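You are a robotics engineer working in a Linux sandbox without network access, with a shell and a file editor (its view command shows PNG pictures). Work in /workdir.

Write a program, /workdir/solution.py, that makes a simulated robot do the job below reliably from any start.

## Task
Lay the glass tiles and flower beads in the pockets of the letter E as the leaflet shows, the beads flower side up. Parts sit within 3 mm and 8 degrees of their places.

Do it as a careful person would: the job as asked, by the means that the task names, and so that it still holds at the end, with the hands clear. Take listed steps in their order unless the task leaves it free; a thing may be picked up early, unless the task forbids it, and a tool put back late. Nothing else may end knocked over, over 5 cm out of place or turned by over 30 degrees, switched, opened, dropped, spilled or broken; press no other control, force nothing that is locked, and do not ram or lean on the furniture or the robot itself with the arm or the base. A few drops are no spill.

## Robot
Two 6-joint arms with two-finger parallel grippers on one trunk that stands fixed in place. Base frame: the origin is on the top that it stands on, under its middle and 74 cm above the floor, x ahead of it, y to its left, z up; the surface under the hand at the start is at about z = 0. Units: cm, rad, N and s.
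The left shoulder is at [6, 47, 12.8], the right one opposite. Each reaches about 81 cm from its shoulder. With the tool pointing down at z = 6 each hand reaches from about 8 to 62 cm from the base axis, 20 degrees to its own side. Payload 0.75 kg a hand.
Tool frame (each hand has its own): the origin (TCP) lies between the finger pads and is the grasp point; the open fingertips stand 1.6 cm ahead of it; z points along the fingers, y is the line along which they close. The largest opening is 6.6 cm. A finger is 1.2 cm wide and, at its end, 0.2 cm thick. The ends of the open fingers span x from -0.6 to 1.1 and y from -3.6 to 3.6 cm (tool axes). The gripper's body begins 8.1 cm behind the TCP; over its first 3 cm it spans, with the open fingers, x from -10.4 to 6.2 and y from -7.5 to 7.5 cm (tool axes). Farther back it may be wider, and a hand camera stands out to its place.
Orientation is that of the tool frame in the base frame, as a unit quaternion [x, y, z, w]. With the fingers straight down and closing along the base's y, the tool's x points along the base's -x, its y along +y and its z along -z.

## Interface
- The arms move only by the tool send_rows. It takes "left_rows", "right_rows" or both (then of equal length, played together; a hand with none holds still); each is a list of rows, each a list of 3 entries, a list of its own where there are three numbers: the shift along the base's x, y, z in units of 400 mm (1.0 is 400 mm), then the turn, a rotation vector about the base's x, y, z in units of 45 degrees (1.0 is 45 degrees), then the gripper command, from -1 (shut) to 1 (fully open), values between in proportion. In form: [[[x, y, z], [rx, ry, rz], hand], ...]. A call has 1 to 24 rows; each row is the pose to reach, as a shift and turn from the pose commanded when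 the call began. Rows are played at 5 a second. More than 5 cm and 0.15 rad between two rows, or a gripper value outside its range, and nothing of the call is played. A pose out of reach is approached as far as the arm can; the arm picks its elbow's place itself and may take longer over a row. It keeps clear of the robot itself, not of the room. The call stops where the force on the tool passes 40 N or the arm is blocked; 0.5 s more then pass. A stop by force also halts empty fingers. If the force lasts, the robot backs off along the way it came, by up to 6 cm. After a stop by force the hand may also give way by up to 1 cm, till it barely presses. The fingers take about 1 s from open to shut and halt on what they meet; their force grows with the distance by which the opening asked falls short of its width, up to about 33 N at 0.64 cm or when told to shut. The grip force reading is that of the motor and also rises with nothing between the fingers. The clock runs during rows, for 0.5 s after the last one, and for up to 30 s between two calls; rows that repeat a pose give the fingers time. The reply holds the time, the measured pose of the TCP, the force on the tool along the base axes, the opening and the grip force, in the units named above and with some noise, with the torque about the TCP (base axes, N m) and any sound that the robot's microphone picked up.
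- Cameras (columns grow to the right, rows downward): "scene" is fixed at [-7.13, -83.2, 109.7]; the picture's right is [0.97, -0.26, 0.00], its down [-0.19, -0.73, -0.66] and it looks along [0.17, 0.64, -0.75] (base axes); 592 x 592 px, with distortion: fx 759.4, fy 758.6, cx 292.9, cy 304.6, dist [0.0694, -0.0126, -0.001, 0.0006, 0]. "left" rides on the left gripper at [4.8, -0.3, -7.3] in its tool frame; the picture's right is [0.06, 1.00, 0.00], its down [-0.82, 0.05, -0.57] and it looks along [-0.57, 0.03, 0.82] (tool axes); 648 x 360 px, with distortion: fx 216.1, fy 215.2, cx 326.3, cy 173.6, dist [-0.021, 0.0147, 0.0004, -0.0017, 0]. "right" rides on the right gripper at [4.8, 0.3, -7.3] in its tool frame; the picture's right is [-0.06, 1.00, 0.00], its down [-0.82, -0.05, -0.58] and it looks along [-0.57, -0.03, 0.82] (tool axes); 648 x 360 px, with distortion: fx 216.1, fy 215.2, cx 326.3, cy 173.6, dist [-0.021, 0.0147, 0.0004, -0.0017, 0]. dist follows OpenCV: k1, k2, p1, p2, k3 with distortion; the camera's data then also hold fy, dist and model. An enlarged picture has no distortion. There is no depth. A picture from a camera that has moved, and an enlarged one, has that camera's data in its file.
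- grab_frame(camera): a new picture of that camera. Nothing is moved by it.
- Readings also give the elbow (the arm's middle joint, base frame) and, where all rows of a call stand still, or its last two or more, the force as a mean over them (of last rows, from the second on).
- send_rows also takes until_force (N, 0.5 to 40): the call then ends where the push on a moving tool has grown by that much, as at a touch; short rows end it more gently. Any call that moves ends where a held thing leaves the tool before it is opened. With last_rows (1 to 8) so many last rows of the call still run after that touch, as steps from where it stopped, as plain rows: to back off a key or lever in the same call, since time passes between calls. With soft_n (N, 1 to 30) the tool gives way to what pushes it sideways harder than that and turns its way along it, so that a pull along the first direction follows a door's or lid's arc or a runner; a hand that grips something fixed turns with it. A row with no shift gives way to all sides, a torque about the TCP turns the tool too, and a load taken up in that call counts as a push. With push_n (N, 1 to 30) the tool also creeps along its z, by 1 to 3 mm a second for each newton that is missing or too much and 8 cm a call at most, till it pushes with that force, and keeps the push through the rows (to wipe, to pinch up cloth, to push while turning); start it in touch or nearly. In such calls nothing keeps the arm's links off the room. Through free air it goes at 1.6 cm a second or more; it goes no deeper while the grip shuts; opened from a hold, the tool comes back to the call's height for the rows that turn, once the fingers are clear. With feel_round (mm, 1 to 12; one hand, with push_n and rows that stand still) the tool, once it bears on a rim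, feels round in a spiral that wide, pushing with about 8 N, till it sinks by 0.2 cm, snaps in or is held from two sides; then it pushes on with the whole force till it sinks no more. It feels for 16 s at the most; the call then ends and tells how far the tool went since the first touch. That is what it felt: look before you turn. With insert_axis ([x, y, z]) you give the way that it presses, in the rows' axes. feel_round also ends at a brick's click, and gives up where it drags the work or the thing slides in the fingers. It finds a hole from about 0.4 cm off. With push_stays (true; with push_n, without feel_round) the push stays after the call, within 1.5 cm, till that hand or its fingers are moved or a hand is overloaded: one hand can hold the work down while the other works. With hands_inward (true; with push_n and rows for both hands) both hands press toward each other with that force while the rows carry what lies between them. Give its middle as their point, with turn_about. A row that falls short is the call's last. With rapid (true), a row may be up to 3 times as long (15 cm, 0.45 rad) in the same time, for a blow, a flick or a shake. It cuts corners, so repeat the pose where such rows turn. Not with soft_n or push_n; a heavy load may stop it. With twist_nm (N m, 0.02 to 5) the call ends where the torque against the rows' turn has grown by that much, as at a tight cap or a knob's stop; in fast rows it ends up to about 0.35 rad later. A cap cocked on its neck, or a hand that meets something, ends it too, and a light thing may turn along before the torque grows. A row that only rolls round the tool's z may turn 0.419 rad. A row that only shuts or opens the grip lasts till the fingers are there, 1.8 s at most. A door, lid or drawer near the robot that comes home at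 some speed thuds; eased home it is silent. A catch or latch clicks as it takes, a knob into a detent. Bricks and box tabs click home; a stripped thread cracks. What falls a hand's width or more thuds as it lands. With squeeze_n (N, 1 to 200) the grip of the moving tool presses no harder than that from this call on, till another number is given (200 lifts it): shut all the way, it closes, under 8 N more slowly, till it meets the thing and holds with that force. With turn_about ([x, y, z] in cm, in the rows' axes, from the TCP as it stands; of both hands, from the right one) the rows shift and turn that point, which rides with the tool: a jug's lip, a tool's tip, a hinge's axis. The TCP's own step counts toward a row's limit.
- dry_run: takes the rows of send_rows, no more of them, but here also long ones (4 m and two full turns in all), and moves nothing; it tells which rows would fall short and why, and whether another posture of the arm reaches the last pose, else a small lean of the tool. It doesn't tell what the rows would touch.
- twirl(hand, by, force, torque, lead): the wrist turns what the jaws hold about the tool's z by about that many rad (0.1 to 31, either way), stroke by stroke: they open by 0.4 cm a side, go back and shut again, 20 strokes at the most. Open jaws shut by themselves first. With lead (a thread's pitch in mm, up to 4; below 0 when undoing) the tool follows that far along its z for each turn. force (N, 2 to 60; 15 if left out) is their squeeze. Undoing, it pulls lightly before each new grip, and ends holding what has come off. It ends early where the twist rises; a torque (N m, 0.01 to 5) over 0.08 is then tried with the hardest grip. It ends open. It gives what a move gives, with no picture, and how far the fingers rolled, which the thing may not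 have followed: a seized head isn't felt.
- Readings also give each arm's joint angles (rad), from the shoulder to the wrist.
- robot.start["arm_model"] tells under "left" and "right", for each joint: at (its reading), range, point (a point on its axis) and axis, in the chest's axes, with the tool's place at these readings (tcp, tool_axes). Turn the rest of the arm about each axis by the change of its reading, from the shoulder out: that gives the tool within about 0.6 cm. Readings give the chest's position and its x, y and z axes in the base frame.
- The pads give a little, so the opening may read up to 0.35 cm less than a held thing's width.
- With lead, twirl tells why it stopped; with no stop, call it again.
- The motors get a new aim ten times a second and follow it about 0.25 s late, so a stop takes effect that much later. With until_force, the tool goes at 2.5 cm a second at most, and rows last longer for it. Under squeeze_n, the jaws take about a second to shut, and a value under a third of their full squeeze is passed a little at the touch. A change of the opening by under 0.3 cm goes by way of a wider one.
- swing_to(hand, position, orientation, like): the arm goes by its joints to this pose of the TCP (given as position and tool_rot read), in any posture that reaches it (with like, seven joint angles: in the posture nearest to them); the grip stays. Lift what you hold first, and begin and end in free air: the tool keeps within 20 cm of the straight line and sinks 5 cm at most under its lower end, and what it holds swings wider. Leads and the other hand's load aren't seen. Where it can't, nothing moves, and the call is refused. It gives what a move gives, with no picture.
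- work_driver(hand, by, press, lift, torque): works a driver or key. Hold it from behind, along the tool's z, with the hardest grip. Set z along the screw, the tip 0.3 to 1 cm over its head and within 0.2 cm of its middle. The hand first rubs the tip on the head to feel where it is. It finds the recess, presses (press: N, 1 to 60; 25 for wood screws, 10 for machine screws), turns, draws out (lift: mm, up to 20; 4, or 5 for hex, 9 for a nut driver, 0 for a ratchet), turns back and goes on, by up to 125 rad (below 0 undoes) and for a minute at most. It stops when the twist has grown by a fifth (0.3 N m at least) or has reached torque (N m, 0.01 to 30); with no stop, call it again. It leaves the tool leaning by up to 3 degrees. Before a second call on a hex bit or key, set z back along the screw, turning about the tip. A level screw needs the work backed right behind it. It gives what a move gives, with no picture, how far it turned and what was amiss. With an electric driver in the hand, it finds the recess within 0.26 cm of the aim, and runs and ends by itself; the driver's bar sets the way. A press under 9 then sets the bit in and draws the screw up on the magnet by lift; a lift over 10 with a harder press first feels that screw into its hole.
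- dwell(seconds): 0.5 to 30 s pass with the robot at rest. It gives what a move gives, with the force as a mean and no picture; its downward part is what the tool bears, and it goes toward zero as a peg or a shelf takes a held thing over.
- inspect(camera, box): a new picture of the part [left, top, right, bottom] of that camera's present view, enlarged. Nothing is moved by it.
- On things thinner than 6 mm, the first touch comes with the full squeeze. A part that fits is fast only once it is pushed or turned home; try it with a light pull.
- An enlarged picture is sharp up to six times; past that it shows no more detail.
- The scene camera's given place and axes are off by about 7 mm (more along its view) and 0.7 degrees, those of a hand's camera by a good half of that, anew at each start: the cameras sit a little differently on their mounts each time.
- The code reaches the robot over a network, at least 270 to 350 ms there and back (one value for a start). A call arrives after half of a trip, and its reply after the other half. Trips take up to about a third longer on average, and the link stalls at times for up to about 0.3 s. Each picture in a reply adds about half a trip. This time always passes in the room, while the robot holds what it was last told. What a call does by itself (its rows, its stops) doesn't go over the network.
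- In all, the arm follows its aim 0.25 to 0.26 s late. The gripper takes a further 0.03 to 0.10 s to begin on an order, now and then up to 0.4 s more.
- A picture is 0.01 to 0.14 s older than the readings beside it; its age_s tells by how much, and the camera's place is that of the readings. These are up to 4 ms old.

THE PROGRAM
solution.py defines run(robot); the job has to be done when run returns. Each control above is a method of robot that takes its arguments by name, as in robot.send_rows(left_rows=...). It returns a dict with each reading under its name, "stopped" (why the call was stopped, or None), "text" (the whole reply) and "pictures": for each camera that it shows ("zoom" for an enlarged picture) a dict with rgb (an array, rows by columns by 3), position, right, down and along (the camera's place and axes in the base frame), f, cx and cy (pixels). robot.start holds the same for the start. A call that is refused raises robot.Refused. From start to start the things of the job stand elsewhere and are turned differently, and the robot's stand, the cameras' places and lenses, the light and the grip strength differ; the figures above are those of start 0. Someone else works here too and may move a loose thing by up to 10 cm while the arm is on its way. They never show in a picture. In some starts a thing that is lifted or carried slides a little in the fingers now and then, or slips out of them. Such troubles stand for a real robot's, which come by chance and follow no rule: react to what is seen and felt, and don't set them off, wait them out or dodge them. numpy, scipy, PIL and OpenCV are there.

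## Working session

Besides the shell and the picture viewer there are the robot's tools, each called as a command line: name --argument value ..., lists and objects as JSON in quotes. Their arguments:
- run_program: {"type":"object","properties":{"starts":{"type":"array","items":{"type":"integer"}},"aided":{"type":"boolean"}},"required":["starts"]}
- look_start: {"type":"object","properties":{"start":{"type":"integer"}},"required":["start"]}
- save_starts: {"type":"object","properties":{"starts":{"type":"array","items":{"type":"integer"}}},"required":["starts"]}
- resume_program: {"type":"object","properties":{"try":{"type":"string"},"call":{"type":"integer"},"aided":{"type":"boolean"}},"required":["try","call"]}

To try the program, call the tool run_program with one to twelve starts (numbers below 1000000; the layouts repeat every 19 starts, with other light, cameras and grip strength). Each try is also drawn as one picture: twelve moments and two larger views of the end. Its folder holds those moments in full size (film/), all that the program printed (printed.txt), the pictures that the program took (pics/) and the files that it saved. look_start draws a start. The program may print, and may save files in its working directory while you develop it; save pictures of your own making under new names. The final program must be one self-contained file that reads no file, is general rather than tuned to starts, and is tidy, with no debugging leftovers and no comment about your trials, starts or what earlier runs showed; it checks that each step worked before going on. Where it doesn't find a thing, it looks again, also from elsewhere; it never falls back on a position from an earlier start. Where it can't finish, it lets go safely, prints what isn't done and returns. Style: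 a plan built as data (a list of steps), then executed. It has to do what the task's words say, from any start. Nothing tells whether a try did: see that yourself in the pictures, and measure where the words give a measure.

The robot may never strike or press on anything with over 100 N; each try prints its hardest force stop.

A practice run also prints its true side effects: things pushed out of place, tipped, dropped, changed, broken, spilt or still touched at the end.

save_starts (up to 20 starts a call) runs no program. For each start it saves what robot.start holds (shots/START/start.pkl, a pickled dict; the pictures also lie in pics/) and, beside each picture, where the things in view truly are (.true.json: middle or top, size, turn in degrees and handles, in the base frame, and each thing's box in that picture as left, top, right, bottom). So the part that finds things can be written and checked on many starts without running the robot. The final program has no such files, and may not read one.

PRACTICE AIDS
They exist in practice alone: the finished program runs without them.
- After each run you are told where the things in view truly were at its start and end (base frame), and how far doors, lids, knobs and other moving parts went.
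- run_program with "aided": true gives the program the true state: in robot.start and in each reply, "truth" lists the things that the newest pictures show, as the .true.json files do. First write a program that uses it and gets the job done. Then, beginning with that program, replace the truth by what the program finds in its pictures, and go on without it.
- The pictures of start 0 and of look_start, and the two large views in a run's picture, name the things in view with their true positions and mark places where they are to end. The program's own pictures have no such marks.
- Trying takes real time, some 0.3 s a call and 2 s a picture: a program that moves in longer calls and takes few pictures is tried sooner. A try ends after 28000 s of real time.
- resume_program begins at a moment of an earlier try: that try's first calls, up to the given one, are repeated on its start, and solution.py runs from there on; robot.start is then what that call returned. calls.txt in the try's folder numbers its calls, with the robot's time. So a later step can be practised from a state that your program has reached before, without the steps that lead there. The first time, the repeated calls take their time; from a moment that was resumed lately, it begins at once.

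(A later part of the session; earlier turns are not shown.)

```bash
cd /workdir && ls dev && wc -l dev/p*.py && cat dev/p0_head.py dev/p1_geom.py dev/p2_vision.py
```

```text
e2.py
e3.py
e4.py
l0.py
l1.py
lib.py
o1.pkl
p0_head.py
p1_geom.py
p2_vision.py
p3_models.py
p3b_parts.py
p4_arm.py
p5_table.py
t1.py
t10.py
t11.py
t12.py
t2.py
t3.py
t4.py
t5.py
t6.py
t7.py
t8.py
t9.py
v1.py
v2.py
v3.py
   11 dev/p0_head.py
   66 dev/p1_geom.py
  130 dev/p2_vision.py
  105 dev/p3_models.py
  178 dev/p3b_parts.py
  206 dev/p4_arm.py
  152 dev/p5_table.py
  848 total
"""Lay the tiles and flower beads into the pockets of the letter E.

Lengths are in cm, angles in rad, and poses are 4 x 4 matrices.
"""
from collections import namedtuple

import cv2
import numpy as np
from scipy.optimize import least_squares, linear_sum_assignment
from scipy.spatial.transform import Rotation


# ------------------------------------------------------------------ geometry

def pose(rot=np.eye(3), at=(0, 0, 0)):
    T = np.eye(4)
    T[:3, :3], T[:3, 3] = rot, at
    return T


def shift(x=0.0, y=0.0, z=0.0):
    return pose(at=(x, y, z))


def inv(T):
    return pose(T[:3, :3].T, -T[:3, :3].T @ T[:3, 3])


def carry(T, points):
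    return np.asarray(points, float) @ T[:3, :3].T + T[:3, 3]


def rot_y(a):
    return np.array([[np.cos(a), 0, np.sin(a)], [0, 1, 0], [-np.sin(a), 0, np.cos(a)]])


def rot_z(a):
    return np.array([[np.cos(a), -np.sin(a), 0], [np.sin(a), np.cos(a), 0], [0, 0, 1]])


def rotvec(R):
    return Rotation.from_matrix(R).as_rotvec()


def twist(v):
    """The pose of a shift v[:3] and a rotation vector v[3:]."""
    return pose(Rotation.from_rotvec(v[3:]).as_matrix(), v[:3])


def untwist(T):
    return np.r_[T[:3, 3], rotvec(T[:3, :3])]


def wrap(a, period=2 * np.pi):
    return (a + period / 2) % period - period / 2


def yaw_of(T):
    return np.arctan2(-T[0, 1], T[1, 1])


def tilt_of(T):
    return np.arccos(np.clip(T[2, 2], -1, 1))


def flat(x, y, z, yaw):
    return pose(rot_z(yaw), (x, y, z))


def pointing(at, yaw, lean=0.0):
    """A hand pointing down; with a lean it points towards its yaw and away from its camera."""
    return pose(rot_z(yaw) @ rot_y(np.pi - lean), at)


def grid(*axes):
    return np.stack(np.meshgrid(*axes, indexing='ij'), -1).reshape(-1, len(axes))


# ------------------------------------------------------------------ pictures and edge fitting

class Picture:
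    """An undistorted picture with the pose of its camera."""

    def __init__(self, data):
        self.rgb = np.ascontiguousarray(data['rgb'])
        self.f, self.centre = data['f'], np.array([data['cx'], data['cy']])
        axes = np.array([data['right'], data['down'], data['along']]).T
        self.pose = pose(Rotation.from_matrix(axes).as_matrix(), data['position'])
        self.soft = cv2.GaussianBlur(self.rgb.astype(np.float32) + 15, (0, 0), 0.8)
        self.log, self.fingers = np.log(self.soft), []

    def pixels(self, points):
        """Pixels of points that are given in the camera's frame."""
        return points[..., :2] / np.maximum(points[..., 2:], 0.5) * self.f + self.centre

    def inside(self, uv, border=3):
        high, wide = self.rgb.shape[:2]
        return ((uv >= border) & (uv < [wide - border, high - border])).all(-1)

    def mask(self, bodies, grow=0):
        """Pixels covered by convex bodies, each given by its corners in the camera's frame."""
        mask = np.zeros(self.rgb.shape[:2], np.uint8)
        for corners in bodies:
            if corners[:, 2].min() > 0.5:
                cv2.fillConvexPoly(mask, cv2.convexHull(np.round(self.pixels(corners)).astype(np.int32)), 1)
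        return cv2.dilate(mask, np.ones((2 * grow + 1,) * 2, np.uint8))


def sample(image, uv):
    """Values of an image at an array of pixels."""
    rows = np.asarray(uv, np.float32).reshape(-1, 2)
    padded = np.resize(rows, (len(rows) // 512 + 1, 512, 2))
    values = cv2.remap(image, padded, None, cv2.INTER_LINEAR, borderMode=cv2.BORDER_REPLICATE)
    return values.reshape(-1, *image.shape[2:])[:len(rows)].reshape(*uv.shape[:-1], *image.shape[2:])


def along(corners, step, margin, closed=True):
    """Points on a polyline as rows of position and direction."""
    corners = np.asarray(corners, float)
    rows = []
    for a, b in zip(corners, np.roll(corners, -1, 0) if closed else corners[1:]):
        length = np.linalg.norm(b - a)
        count = max(int(length / step), 1)
        spots = np.linspace(margin, length - margin, count) if count > 1 else [length / 2]
        rows += [np.r_[a + (b - a) * s / length, (b - a) / length] for s in spots]
    return np.array(rows)


def project_edges(pic, poses, edges):
    """Camera-frame points, pixels and picture normals of edge points, for one pose or many."""
    turn = np.swapaxes(poses[..., :3, :3], -1, -2)
    points = edges[:, :3] @ turn + poses[..., None, :3, 3]
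    uv = pic.pixels(points)
    step = pic.pixels(points + 0.01 * edges[:, 3:] @ turn) - uv
    normal = step[..., ::-1] * [-1, 1] / (np.linalg.norm(step, axis=-1, keepdims=True) + 1e-9)
    return points, uv, normal


def contrast(before, after, sided):
    """Strength of an edge. A sided one must be brighter on its left; any other only has to differ."""
    step = before - after
    return 0.7 * step[..., 2] + 0.3 * step[..., 1] if sided else np.sqrt((step ** 2).mean(-1))


def nearby(T, spans, steps):
    """Poses round T, shifted along its x and y, raised along the line of sight and turned."""
    offsets = grid(*[np.arange(-int(span / step), int(span / step) + 1) * step for span, step in zip(spans, steps)])
    sight = inv(T)[:3, 3]
    poses = np.tile(np.eye(4), (len(offsets), 1, 1))
    poses[:, :3, :3] = Rotation.from_euler('z', offsets[:, 3:]).as_matrix()
    poses[:, :3, 3] = offsets[:, :3] * [1, 1, 0] + offsets[:, 2:3] * sight / max(sight[2], 1)
    return T @ poses, offsets


def score_poses(pic, poses, edges, reach, cap, sided=False, hidden=None):
    """Mean edge strength, capped per point, for each of many poses in the camera's frame."""
    image = cv2.GaussianBlur(pic.log, (0, 0), 0.5 * reach)
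    scores = []
    for first in range(0, len(poses), 2000):
        _, uv, normal = project_edges(pic, poses[first:first + 2000], edges)
        strength = contrast(sample(image, uv - reach * normal), sample(image, uv + reach * normal), sided)
        seen = pic.inside(uv) if hidden is None else pic.inside(uv) & (sample(hidden, uv) == 0)
        scores.append(np.where(seen, np.tanh(strength / cap), 0.2).mean(1))
    return np.concatenate(scores)


Fit = namedtuple('Fit', 'pose found share score')


def fit_edges(pic, start, model, sigma, ranges, floor, sided=False, hidden=None, prior=None):
    """Pull a model's pose in the camera's frame onto the picture's edges.

    model(pose) gives the edge points that face the camera. sigma says how far each of the six
    freedoms, in the axes of the prior pose, is expected to stray from that pose.
    """
    T, prior = start, start if prior is None else prior
    stiffness = np.diag(1 / np.square(sigma))
    for reach in ranges:
        points, uv, normal = project_edges(pic, T, model(T))
        seen = pic.inside(uv) & (points[:, 2] > 1)
        if hidden is not None:
            seen &= sample(hidden, uv) == 0
        if seen.sum() < 8:
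            return Fit(T, 0, 0.0, 0.0)
        points, uv, normal = points[seen], uv[seen], normal[seen]
        steps = np.arange(-reach - 1.5, reach + 1.6, 0.5)
        profile = sample(pic.soft, uv[:, None] + steps[:, None] * normal[:, None])
        profile /= profile.mean(1, keepdims=True)
        strength, steps = contrast(profile[:, :-4], profile[:, 4:], sided), steps[3:-3]
        low, mid, high = strength[:, :-2], strength[:, 1:-1], strength[:, 2:]
        peaks = np.where((mid >= low) & (mid >= high) & (mid > floor), np.tanh(mid / (4 * floor)) + 0.2 * mid, 0)
        best = np.arange(len(uv)), np.argmax(peaks * np.exp(-(steps / reach) ** 2), 1)
        bend = np.minimum(low[best] + high[best] - 2 * mid[best], -1e-6)
        offset = steps[best[1]] + np.clip(0.25 * (low[best] - high[best]) / bend, -0.25, 0.25)
        found = peaks[best] > 0
        pull = pic.f / points[:, 2:] * np.c_[normal, -(normal * points[:, :2]).sum(1) / points[:, 2]]
        J = np.c_[pull @ prior[:3, :3], np.cross(points - T[:3, 3], pull) @ prior[:3, :3]]
        away, move = untwist(inv(prior) @ T), np.zeros(6)
        for width in (0.6, 0.4, 0.3, 0.25, 0.25):
            weight = found / (1 + ((offset - J @ move) / (width * reach)) ** 2) ** 2 / (0.4 * reach) ** 2
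            information = J.T @ (J * weight[:, None]) + stiffness
            move = np.linalg.solve(information, J.T @ (weight * offset) - stiffness @ away)
        local = inv(prior) @ T
        T = prior @ pose(twist(move)[:3, :3] @ local[:3, :3], local[:3, 3] + move[:3])
    miss = np.where(found, np.abs(offset - J @ move), np.inf)
    return Fit(T, int((miss < 1).sum()), np.mean(miss < 1), np.mean(np.exp(-miss ** 2) * np.tanh(mid[best] / (3 * floor))))
```

```bash
cd /workdir && cat dev/p3_models.py dev/p3b_parts.py
```

```text
# ------------------------------------------------------------------ the letter

SQUARE = np.array([(-1, -1, 0), (1, -1, 0), (1, 1, 0), (-1, 1, 0)], float)
POCKETS = [(row, col) for row in range(7) for col in range(4) if col == 0 or row % 3 == 0]
LETTER_TOP, POCKET_HALF, POCKET_DEPTH = 2.5, 1.2, 0.45
OUTLINE = np.array([(-6.6, -11.1, 0), (6.6, -11.1, 0), (6.6, -6.9, 0), (-2.4, -6.9, 0), (-2.4, -2.1, 0),
                    (6.6, -2.1, 0), (6.6, 2.1, 0), (-2.4, 2.1, 0), (-2.4, 6.9, 0), (6.6, 6.9, 0),
                    (6.6, 11.1, 0), (-6.6, 11.1, 0)])


def pocket_at(pocket):
    """The middle of a pocket's rim in the letter's frame, whose origin is the middle of its top."""
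    return np.array([-4.5 + 3 * pocket[1], 9.0 - 3 * pocket[0], 0])


LETTER_BARS = [np.array([(x, y, z) for x in xs for y in ys for z in (-LETTER_TOP, 0)])
               for xs, ys in (((-6.6, -2.4), (-11.1, 11.1)), ((-6.6, 6.6), (-11.1, -6.9)),
                              ((-6.6, 6.6), (-2.1, 2.1)), ((-6.6, 6.6), (6.9, 11.1)))]
OUTER_EDGES = along(OUTLINE, 0.3, 0.2)
LETTER_EDGES = np.vstack([OUTER_EDGES] + [along(pocket_at(p) + POCKET_HALF * SQUARE[::-1], 0.3, 0.25) for p in POCKETS])


def letter_edges(T, filled):
    """The crisp edges: rims whose wall is turned away, and the end of the pale band on the outer walls."""
    camera = inv(T)[:3, 3]
    view = camera - LETTER_EDGES[:, :3]
    facing = (view * np.cross(LETTER_EDGES[:, 3:], [0, 0, 1])).sum(1) / np.linalg.norm(view, axis=1)
    band = OUTER_EDGES[facing[:len(OUTER_EDGES)] > 0.2] - [0, 0, 0.55, 0, 0, 0]
    edges = np.vstack([LETTER_EDGES[facing < 0], band[::2]])
    for pocket in filled:
        for z in (0.1, 0.45, 0.8):
            sight = edges[:, :3] + (camera - edges[:, :3]) * (z - edges[:, 2:3]) / (camera[2] - edges[:, 2:3])
            edges = edges[np.abs(sight - pocket_at(pocket))[:, :2].max(1) > POCKET_HALF + 0.1]
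    return edges


def fit_letter(pic, guess, doubt, hidden, filled=()):
    """The letter's pose in the camera's frame, looked for within doubt cm of a guess."""
    aim = inv(guess) @ pose(at=(0, -0.2 * guess[2, 3], guess[2, 3]))
    pivot = shift(*np.clip(aim[:2, 3], [-6, -10], [6, 10]))
    per_cm = pic.f / np.linalg.norm((guess @ pivot)[:3, 3])
    step, careful = max(0.2, doubt / 10), doubt > 0.7
    poses = nearby(guess @ pivot, (doubt, doubt, 0, 0.11 * careful), (step, step, 1, 0.05))[0] @ inv(pivot)
    edges = letter_edges(guess, filled)
    scores = score_poses(pic, poses, edges[::2], max(1.5, 0.8 * step * per_cm), 0.4, True, hidden)
    sigma = [2, 2, 1, 0.08, 0.08, 0.1] if careful else [1, 1, 0.5, 0.015, 0.015, 0.03]
    ranges = [max(least, r * per_cm) for least, r in ((3, 0.4), (3, 0.25), (3, 0.15), (3, 0.08), (2, 0), (2, 0))]
    fits = []
    for _ in range(4 if careful else 1):
        start = poses[np.argmax(scores)]
        scores[np.linalg.norm(poses[:, :3, 3] - start[:3, 3], axis=1) < 0.6] = -1
        fits.append(fit_edges(pic, start, lambda T: letter_edges(T, filled), sigma, ranges, 0.1, True, hidden))
    return max(fits, key=lambda fit: fit.found * fit.share)


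# ------------------------------------------------------------------ the leaflet
# It leans back on a prop. Its frame lies in the middle of its front edge, with x to its back.

LEAFLET_HALF, LEAFLET_DEEP, LEAFLET_HIGH, LEAFLET_RUN = 21.0, 19.3, 26.4, 15.25
LEAFLET = np.array([(0, 1, 0), (0, -1, 0), (LEAFLET_RUN, -1, LEAFLET_HIGH), (LEAFLET_RUN, 1, LEAFLET_HIGH),
                    (LEAFLET_DEEP, 1, 0), (LEAFLET_DEEP, -1, 0)]) * [1, LEAFLET_HALF, 1]


def fit_leaflet(pic, guess, doubt, hidden):
    """The leaflet's pose in the camera's frame, looked for within doubt cm of a guess."""
    edges, per_cm = along(LEAFLET[:4], 0.7, 0.5), pic.f / np.linalg.norm(guess[:3, 3])
    poses = nearby(guess, (doubt, doubt, 0, doubt / 50), (1.2, 1.5, 1, 0.05))[0]
    scores, fits = score_poses(pic, poses, edges[::3], per_cm, 0.6, True, hidden), []
    ranges = [max(least, r * per_cm) for least, r in ((4, 1.8), (3, 1.0), (3, 0.5), (2, 0), (2, 0))]
    for _ in range(5):
        start = poses[np.argmax(scores)]
        scores[np.linalg.norm(poses[:, :3, 3] - start[:3, 3], axis=1) < 2.5] = -1
        fits.append(fit_edges(pic, start, lambda T: edges, [3, 3, 0.2, 0.01, 0.01, 0.1], ranges, 0.1, True, hidden))
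    return max(fits, key=lambda fit: fit.found * fit.share)


# ------------------------------------------------------------------ the fingers
# The tip frame has the tool's axes and lies in the middle between the two fingertips.

TIP = shift(0.45, 0, 1.55)


def finger_outline(width):
    """Both fingertips' outline as the hand's camera sees it, with the background on the left."""
    line = np.array([(0.8, 0.81, -1.5), (0.5, 0.146, 0), (0.5, 0, 0), (-0.5, 0, 0), (-1.05, 0.156, -1.5)])
    line[:, 1] += width / 2 - 0.02
    return np.vstack([along(side, 0.08, 0.06, closed=False) for side in (line[::-1], line * [1, -1, 1])])


def finger_bodies(width):
    """Corners of the two fingers and their roots."""
    blade = [(x, y, 0) for x in (-0.5, 0.5) for y in (0, 0.15)] + [(x, y, -4.5) for x in (-2.15, 1.4) for y in (0.47, 2.2)]
    root = [(x, y, -4.4) for x in (-2.2, 1.0) for y in (0.5, 4.6)] + [(x, y, -6.2) for x in (-2.5, 1.4) for y in (0.5, 5)]
    return [(np.array(body) + [0, width / 2, 0]) * [1, side, 1] for body in (blade, root) for side in (1, -1)]


def fit_fingers(pic, guess, width):
    """The tip frame in the camera's frame, from the fingertips' outline."""
    edges = finger_outline(width)
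    spots = np.arange(-1.2, 1.21, 0.12)
    poses = np.array([shift(*g) @ guess for g in grid(spots, spots, spots[::2])])
    start = poses[np.argmax(score_poses(pic, poses, edges[::3], 0.012 * pic.f, 0.5, True))]
    return fit_edges(pic, start, lambda T: edges, [1, 1, 1, .004, .004, .006], (12, 8, 5, 3, 2), 0.08, True)



# ------------------------------------------------------------------ the parts

PART_HALF, PART_HIGH = 1.1, 1.2
HUES = {'red': 0, 'yellow': 48, 'green': 153, 'blue': 218, 'purple': 275}
BEADS = ('red', 'blue')


def circle(count):
    angles = (np.arange(count) + 0.5) * 2 * np.pi / count
    return np.c_[np.cos(angles), np.sin(angles), np.zeros(count)]


class Shape:
    """A prism with bevelled edges. Its frame lies in the middle of its underside."""

    def __init__(self, outline, bevel, margin):
        self.round = len(outline) > 4
        self.period = np.pi / 4 if self.round else np.pi / 2
        shoulder, top = PART_HIGH - bevel, PART_HALF - bevel
        self.corners = np.vstack([outline * PART_HALF, outline * PART_HALF + [0, 0, PART_HIGH]])
        ring = along(outline, 0.12, margin)
        rings = [np.c_[ring[:, :3] * half + [0, 0, z], ring[:, 3:]]
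                 for half, z in ((PART_HALF, bevel), (PART_HALF, shoulder), (top, PART_HIGH))]
        side = np.cross(ring[:, 3:], [0, 0, 1])
        slope = (side + [0, 0, 1]) / np.sqrt(2)
        up = np.tile([0, 0, 1], (len(side), 1))
        foot, middle, rim = (ring[:, :3] for ring in rings)
        self.lines = np.c_[np.vstack(rings), np.vstack([side, slope, up])]
        self.skin = np.vstack([np.c_[0.3 * foot + 0.7 * middle, side], np.c_[(middle + rim) / 2, slope],
                               np.c_[rim * [0.8, 0.8, 1], up]])

    @staticmethod
    def facing(T, rows):
        """The rows of position and, last, face normal whose face is turned to the camera."""
        view = inv(T)[:3, 3] - rows[:, :3]
        return rows[(view * rows[:, -3:]).sum(1) > 0.12 * np.linalg.norm(view, axis=1)]

    def edges(self, T):
        return self.facing(T, self.lines)[:, :6]

    def outline(self, T):
        """The edges that border on the background."""
        rings = self.lines.reshape(3, -1, 9)
        shown = ((inv(T)[:3, 3] - rings[..., :3]) * rings[..., 6:]).sum(-1) > 0
        return rings[np.argmax(shown, 0), np.arange(rings.shape[1]), :6]


TILE, BEAD = Shape(SQUARE, 0.135, 0.12), Shape(circle(48), 0.088, 0)


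def shape_of(colour):
    return BEAD if colour in BEADS else TILE


def colour_of(rgb):
    """The colour of a set of pixels, judged by the most saturated: glare only bleaches. Wood gives None."""
    rgb = rgb.astype(float) + 12
    saturation = 1 - rgb.min(1) / rgb.max(1)
    strong = np.median((rgb / rgb.max(1, keepdims=True))[saturation >= np.quantile(saturation, 0.7)], 0)
    hue, saturation, _ = cv2.cvtColor(np.float32([[strong]]), cv2.COLOR_RGB2HSV)[0, 0]
    colour_of.last = hue, saturation  # DEV
    if saturation < (0.38 if 12 < hue < 70 else 0.2):
        return 'white'
    if 14 < hue < 41 and saturation < 0.68:
        return None
    return min(HUES, key=lambda name: abs(wrap(hue - HUES[name], 360)))


def part_colour(pic, T, shape, hidden):
    uv = pic.pixels(carry(T, shape.facing(T, shape.skin)[:, :3]))
    uv = uv[pic.inside(uv) & (sample(hidden, uv) == 0)]
    return colour_of(sample(cv2.blur(pic.rgb, (2, 2)), uv)) if len(uv) > 10 else None


def petals(pic, T):
    """A complex number: how plainly eight petals show on a bead's top, and eight times their turn."""
    ring = circle(64)
    light = sample(pic.log, pic.pixels(carry(T, 0.48 * ring + [0, 0, PART_HIGH]))).mean(1)
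    return np.mean(light * (ring[:, 0] + 1j * ring[:, 1]) ** 8)


def fit_part(pic, guess, shape, spans, sigma, hidden):
    """A part's pose in the camera's frame, looked for within spans (x, y, height, turn) of a guess."""
    per_cm = pic.f / np.linalg.norm(guess[:3, 3])
    turning = np.array([1, 1, 1, not shape.round])
    sigma = np.r_[sigma[:5], 1e-4 if shape.round else sigma[5]]
    steps = max(0.09, spans[0] / 9) * np.array([1, 1, 5, 1.2])
    poses, offsets = nearby(guess, spans * turning, steps)
    scores = np.zeros(len(poses))
    for turn in np.unique(offsets[:, 3]):
        same = offsets[:, 3] == turn
        scores[same] = score_poses(pic, poses[same], shape.outline(guess @ flat(0, 0, 0, turn))[::2],
                                   max(1.5, steps[0] * per_cm), 0.4, hidden=hidden)
    fine, fits = max(1.0, 0.03 * per_cm), []
    for _ in range(3):
        best = np.argmax(scores)
        scores[np.abs((offsets - offsets[best]) / steps).max(1) < 1.5] = -1
        close, shifts = nearby(poses[best], np.minimum(1.01 * steps, np.add(spans, 0.01)) * turning, steps / [3, 3, 3, 2])
        marks = score_poses(pic, close, shape.edges(poses[best])[::2], 1.3 * fine, 0.2, hidden=hidden)
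        for height in np.unique(shifts[:, 2]):
            start = close[np.argmax(np.where(shifts[:, 2] == height, marks, -1))]
            fits.append(fit_edges(pic, start, shape.edges, sigma, (2 * fine, 2, 2), 0.02, hidden=hidden))
    return max(fits, key=lambda fit: fit.score)


# ------------------------------------------------------------------ searching the table

class Overview:
    """A picture laid out on a level plane over the table, with the cells that it shows clearly."""

    def __init__(self, pic, z, cell, hidden):
        xs, ys = np.arange(-16, 72, cell), np.arange(-64, 64, cell)
        self.cell, self.points = cell, grid(xs, ys, [z]).reshape(len(xs), len(ys), 3)
        local = carry(inv(pic.pose), self.points)
        uv, distance = pic.pixels(local), np.linalg.norm(local, axis=-1)
        self.seen = (pic.inside(uv) & (local[..., 2] > 1) & (sample(hidden, uv) == 0)
                     & (pic.pose[2, 3] - z > 0.36 * distance) & (pic.f > 4 * distance))
        self.soft = sample(pic.soft, uv)

    def disc(self, radius):
        return cv2.getStructuringElement(cv2.MORPH_ELLIPSE, (2 * round(radius / self.cell) + 1,) * 2)

    def shows(self, xy, radius):
        return bool(self.seen[np.linalg.norm(self.points[..., :2] - xy[:2], axis=-1) < radius].all())

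    def spots(self):
        """Places and colours of the part-sized patches that differ from the ground all round them."""
        log = np.log(cv2.blur(self.soft, (round(1.0 / self.cell),) * 2))
        solid = cv2.erode(self.seen.astype(np.uint8), self.disc(0.6)) > 0
        light = log.mean(-1)
        tint, steps = log - light[..., None], []
        for step in np.round(circle(16)[:, :2] * 2.6 / self.cell).astype(int):
            beside = [np.roll(layer, step, (0, 1)) for layer in (tint, light, solid)]
            change = np.linalg.norm(tint - beside[0], axis=-1) + 0.5 * np.maximum(light - beside[1], 0)
            steps.append(np.where(beside[2], change, np.inf))
        steps = np.sort(steps, 0)
        standing_out = np.where(solid & np.isfinite(steps[9]), steps[2], 0)
        count, labels = cv2.connectedComponents((standing_out > 0.16).astype(np.uint8))
        found = []
        for label in range(1, count):
            strength = standing_out[labels == label].max()
            patch = (labels == label) & (standing_out > 0.5 * strength)
            middle, area = self.points[patch].mean(0), patch.sum() * self.cell ** 2
            near = self.soft[self.seen & (np.linalg.norm(self.points - middle, axis=-1) < 1.1)] - 15
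            colour = colour_of(near) if area > 1.2 and len(near) else None
            if colour and (colour != 'white' or (strength > 0.2 and 2.2 < area < 8 and np.median(near) > 90)):
                found.append((middle[:2], colour))
        return found

    def plain(self, xy):
        """Whether the ground round a place is in view and all of one kind."""
        near = np.linalg.norm(self.points[..., :2] - xy, axis=-1) < 3.0
        log = np.log(cv2.blur(self.soft, (3, 3))[near])
        return bool(self.seen[near].all() and np.ptp(log - log.mean(1, keepdims=True), axis=0).max() < 0.12)


def letter_guesses(pic, hidden):
    """The likeliest poses of the letter in a picture, at any place and turn."""
    view = Overview(pic, LETTER_TOP, 0.3, hidden)
    pale, seen = np.log(view.soft[..., 2]), view.seen.astype(np.float32)
    detail = [cv2.GaussianBlur(pale * seen, (0, 0), size) / (cv2.GaussianBlur(seen, (0, 0), size) + 1e-6) for size in (1, 5)]
    image = (np.tanh((detail[0] - detail[1]) / 0.2) * seen).astype(np.float32)
    guesses = []
    for yaw in np.radians(np.arange(0, 360, 4)):
        drawing = np.zeros((95, 95), np.float32)
        for corners, shade in [(OUTLINE, 1)] + [(pocket_at(p) + POCKET_HALF * SQUARE, 0.3) for p in POCKETS]:
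            cells = (corners @ rot_z(yaw).T)[:, 1::-1] / view.cell + 47
            cv2.fillPoly(drawing, [np.round(16 * cells).astype(np.int32)], shade, shift=4)
        match = cv2.filter2D(image, -1, cv2.GaussianBlur(drawing, (0, 0), 1) - cv2.GaussianBlur(drawing, (0, 0), 5))
        best = np.unravel_index(np.argmax(match), match.shape)
        guesses.append((match[best], flat(*view.points[best], yaw)))
    chosen = []
    for _, guess in sorted(guesses, key=lambda pair: -pair[0]):
        if all(np.abs(untwist(inv(guess) @ other) * [1, 1, 1, 9, 9, 9]).max() > 1.5 for other in chosen):
            chosen.append(guess)
    return chosen[:4]
```

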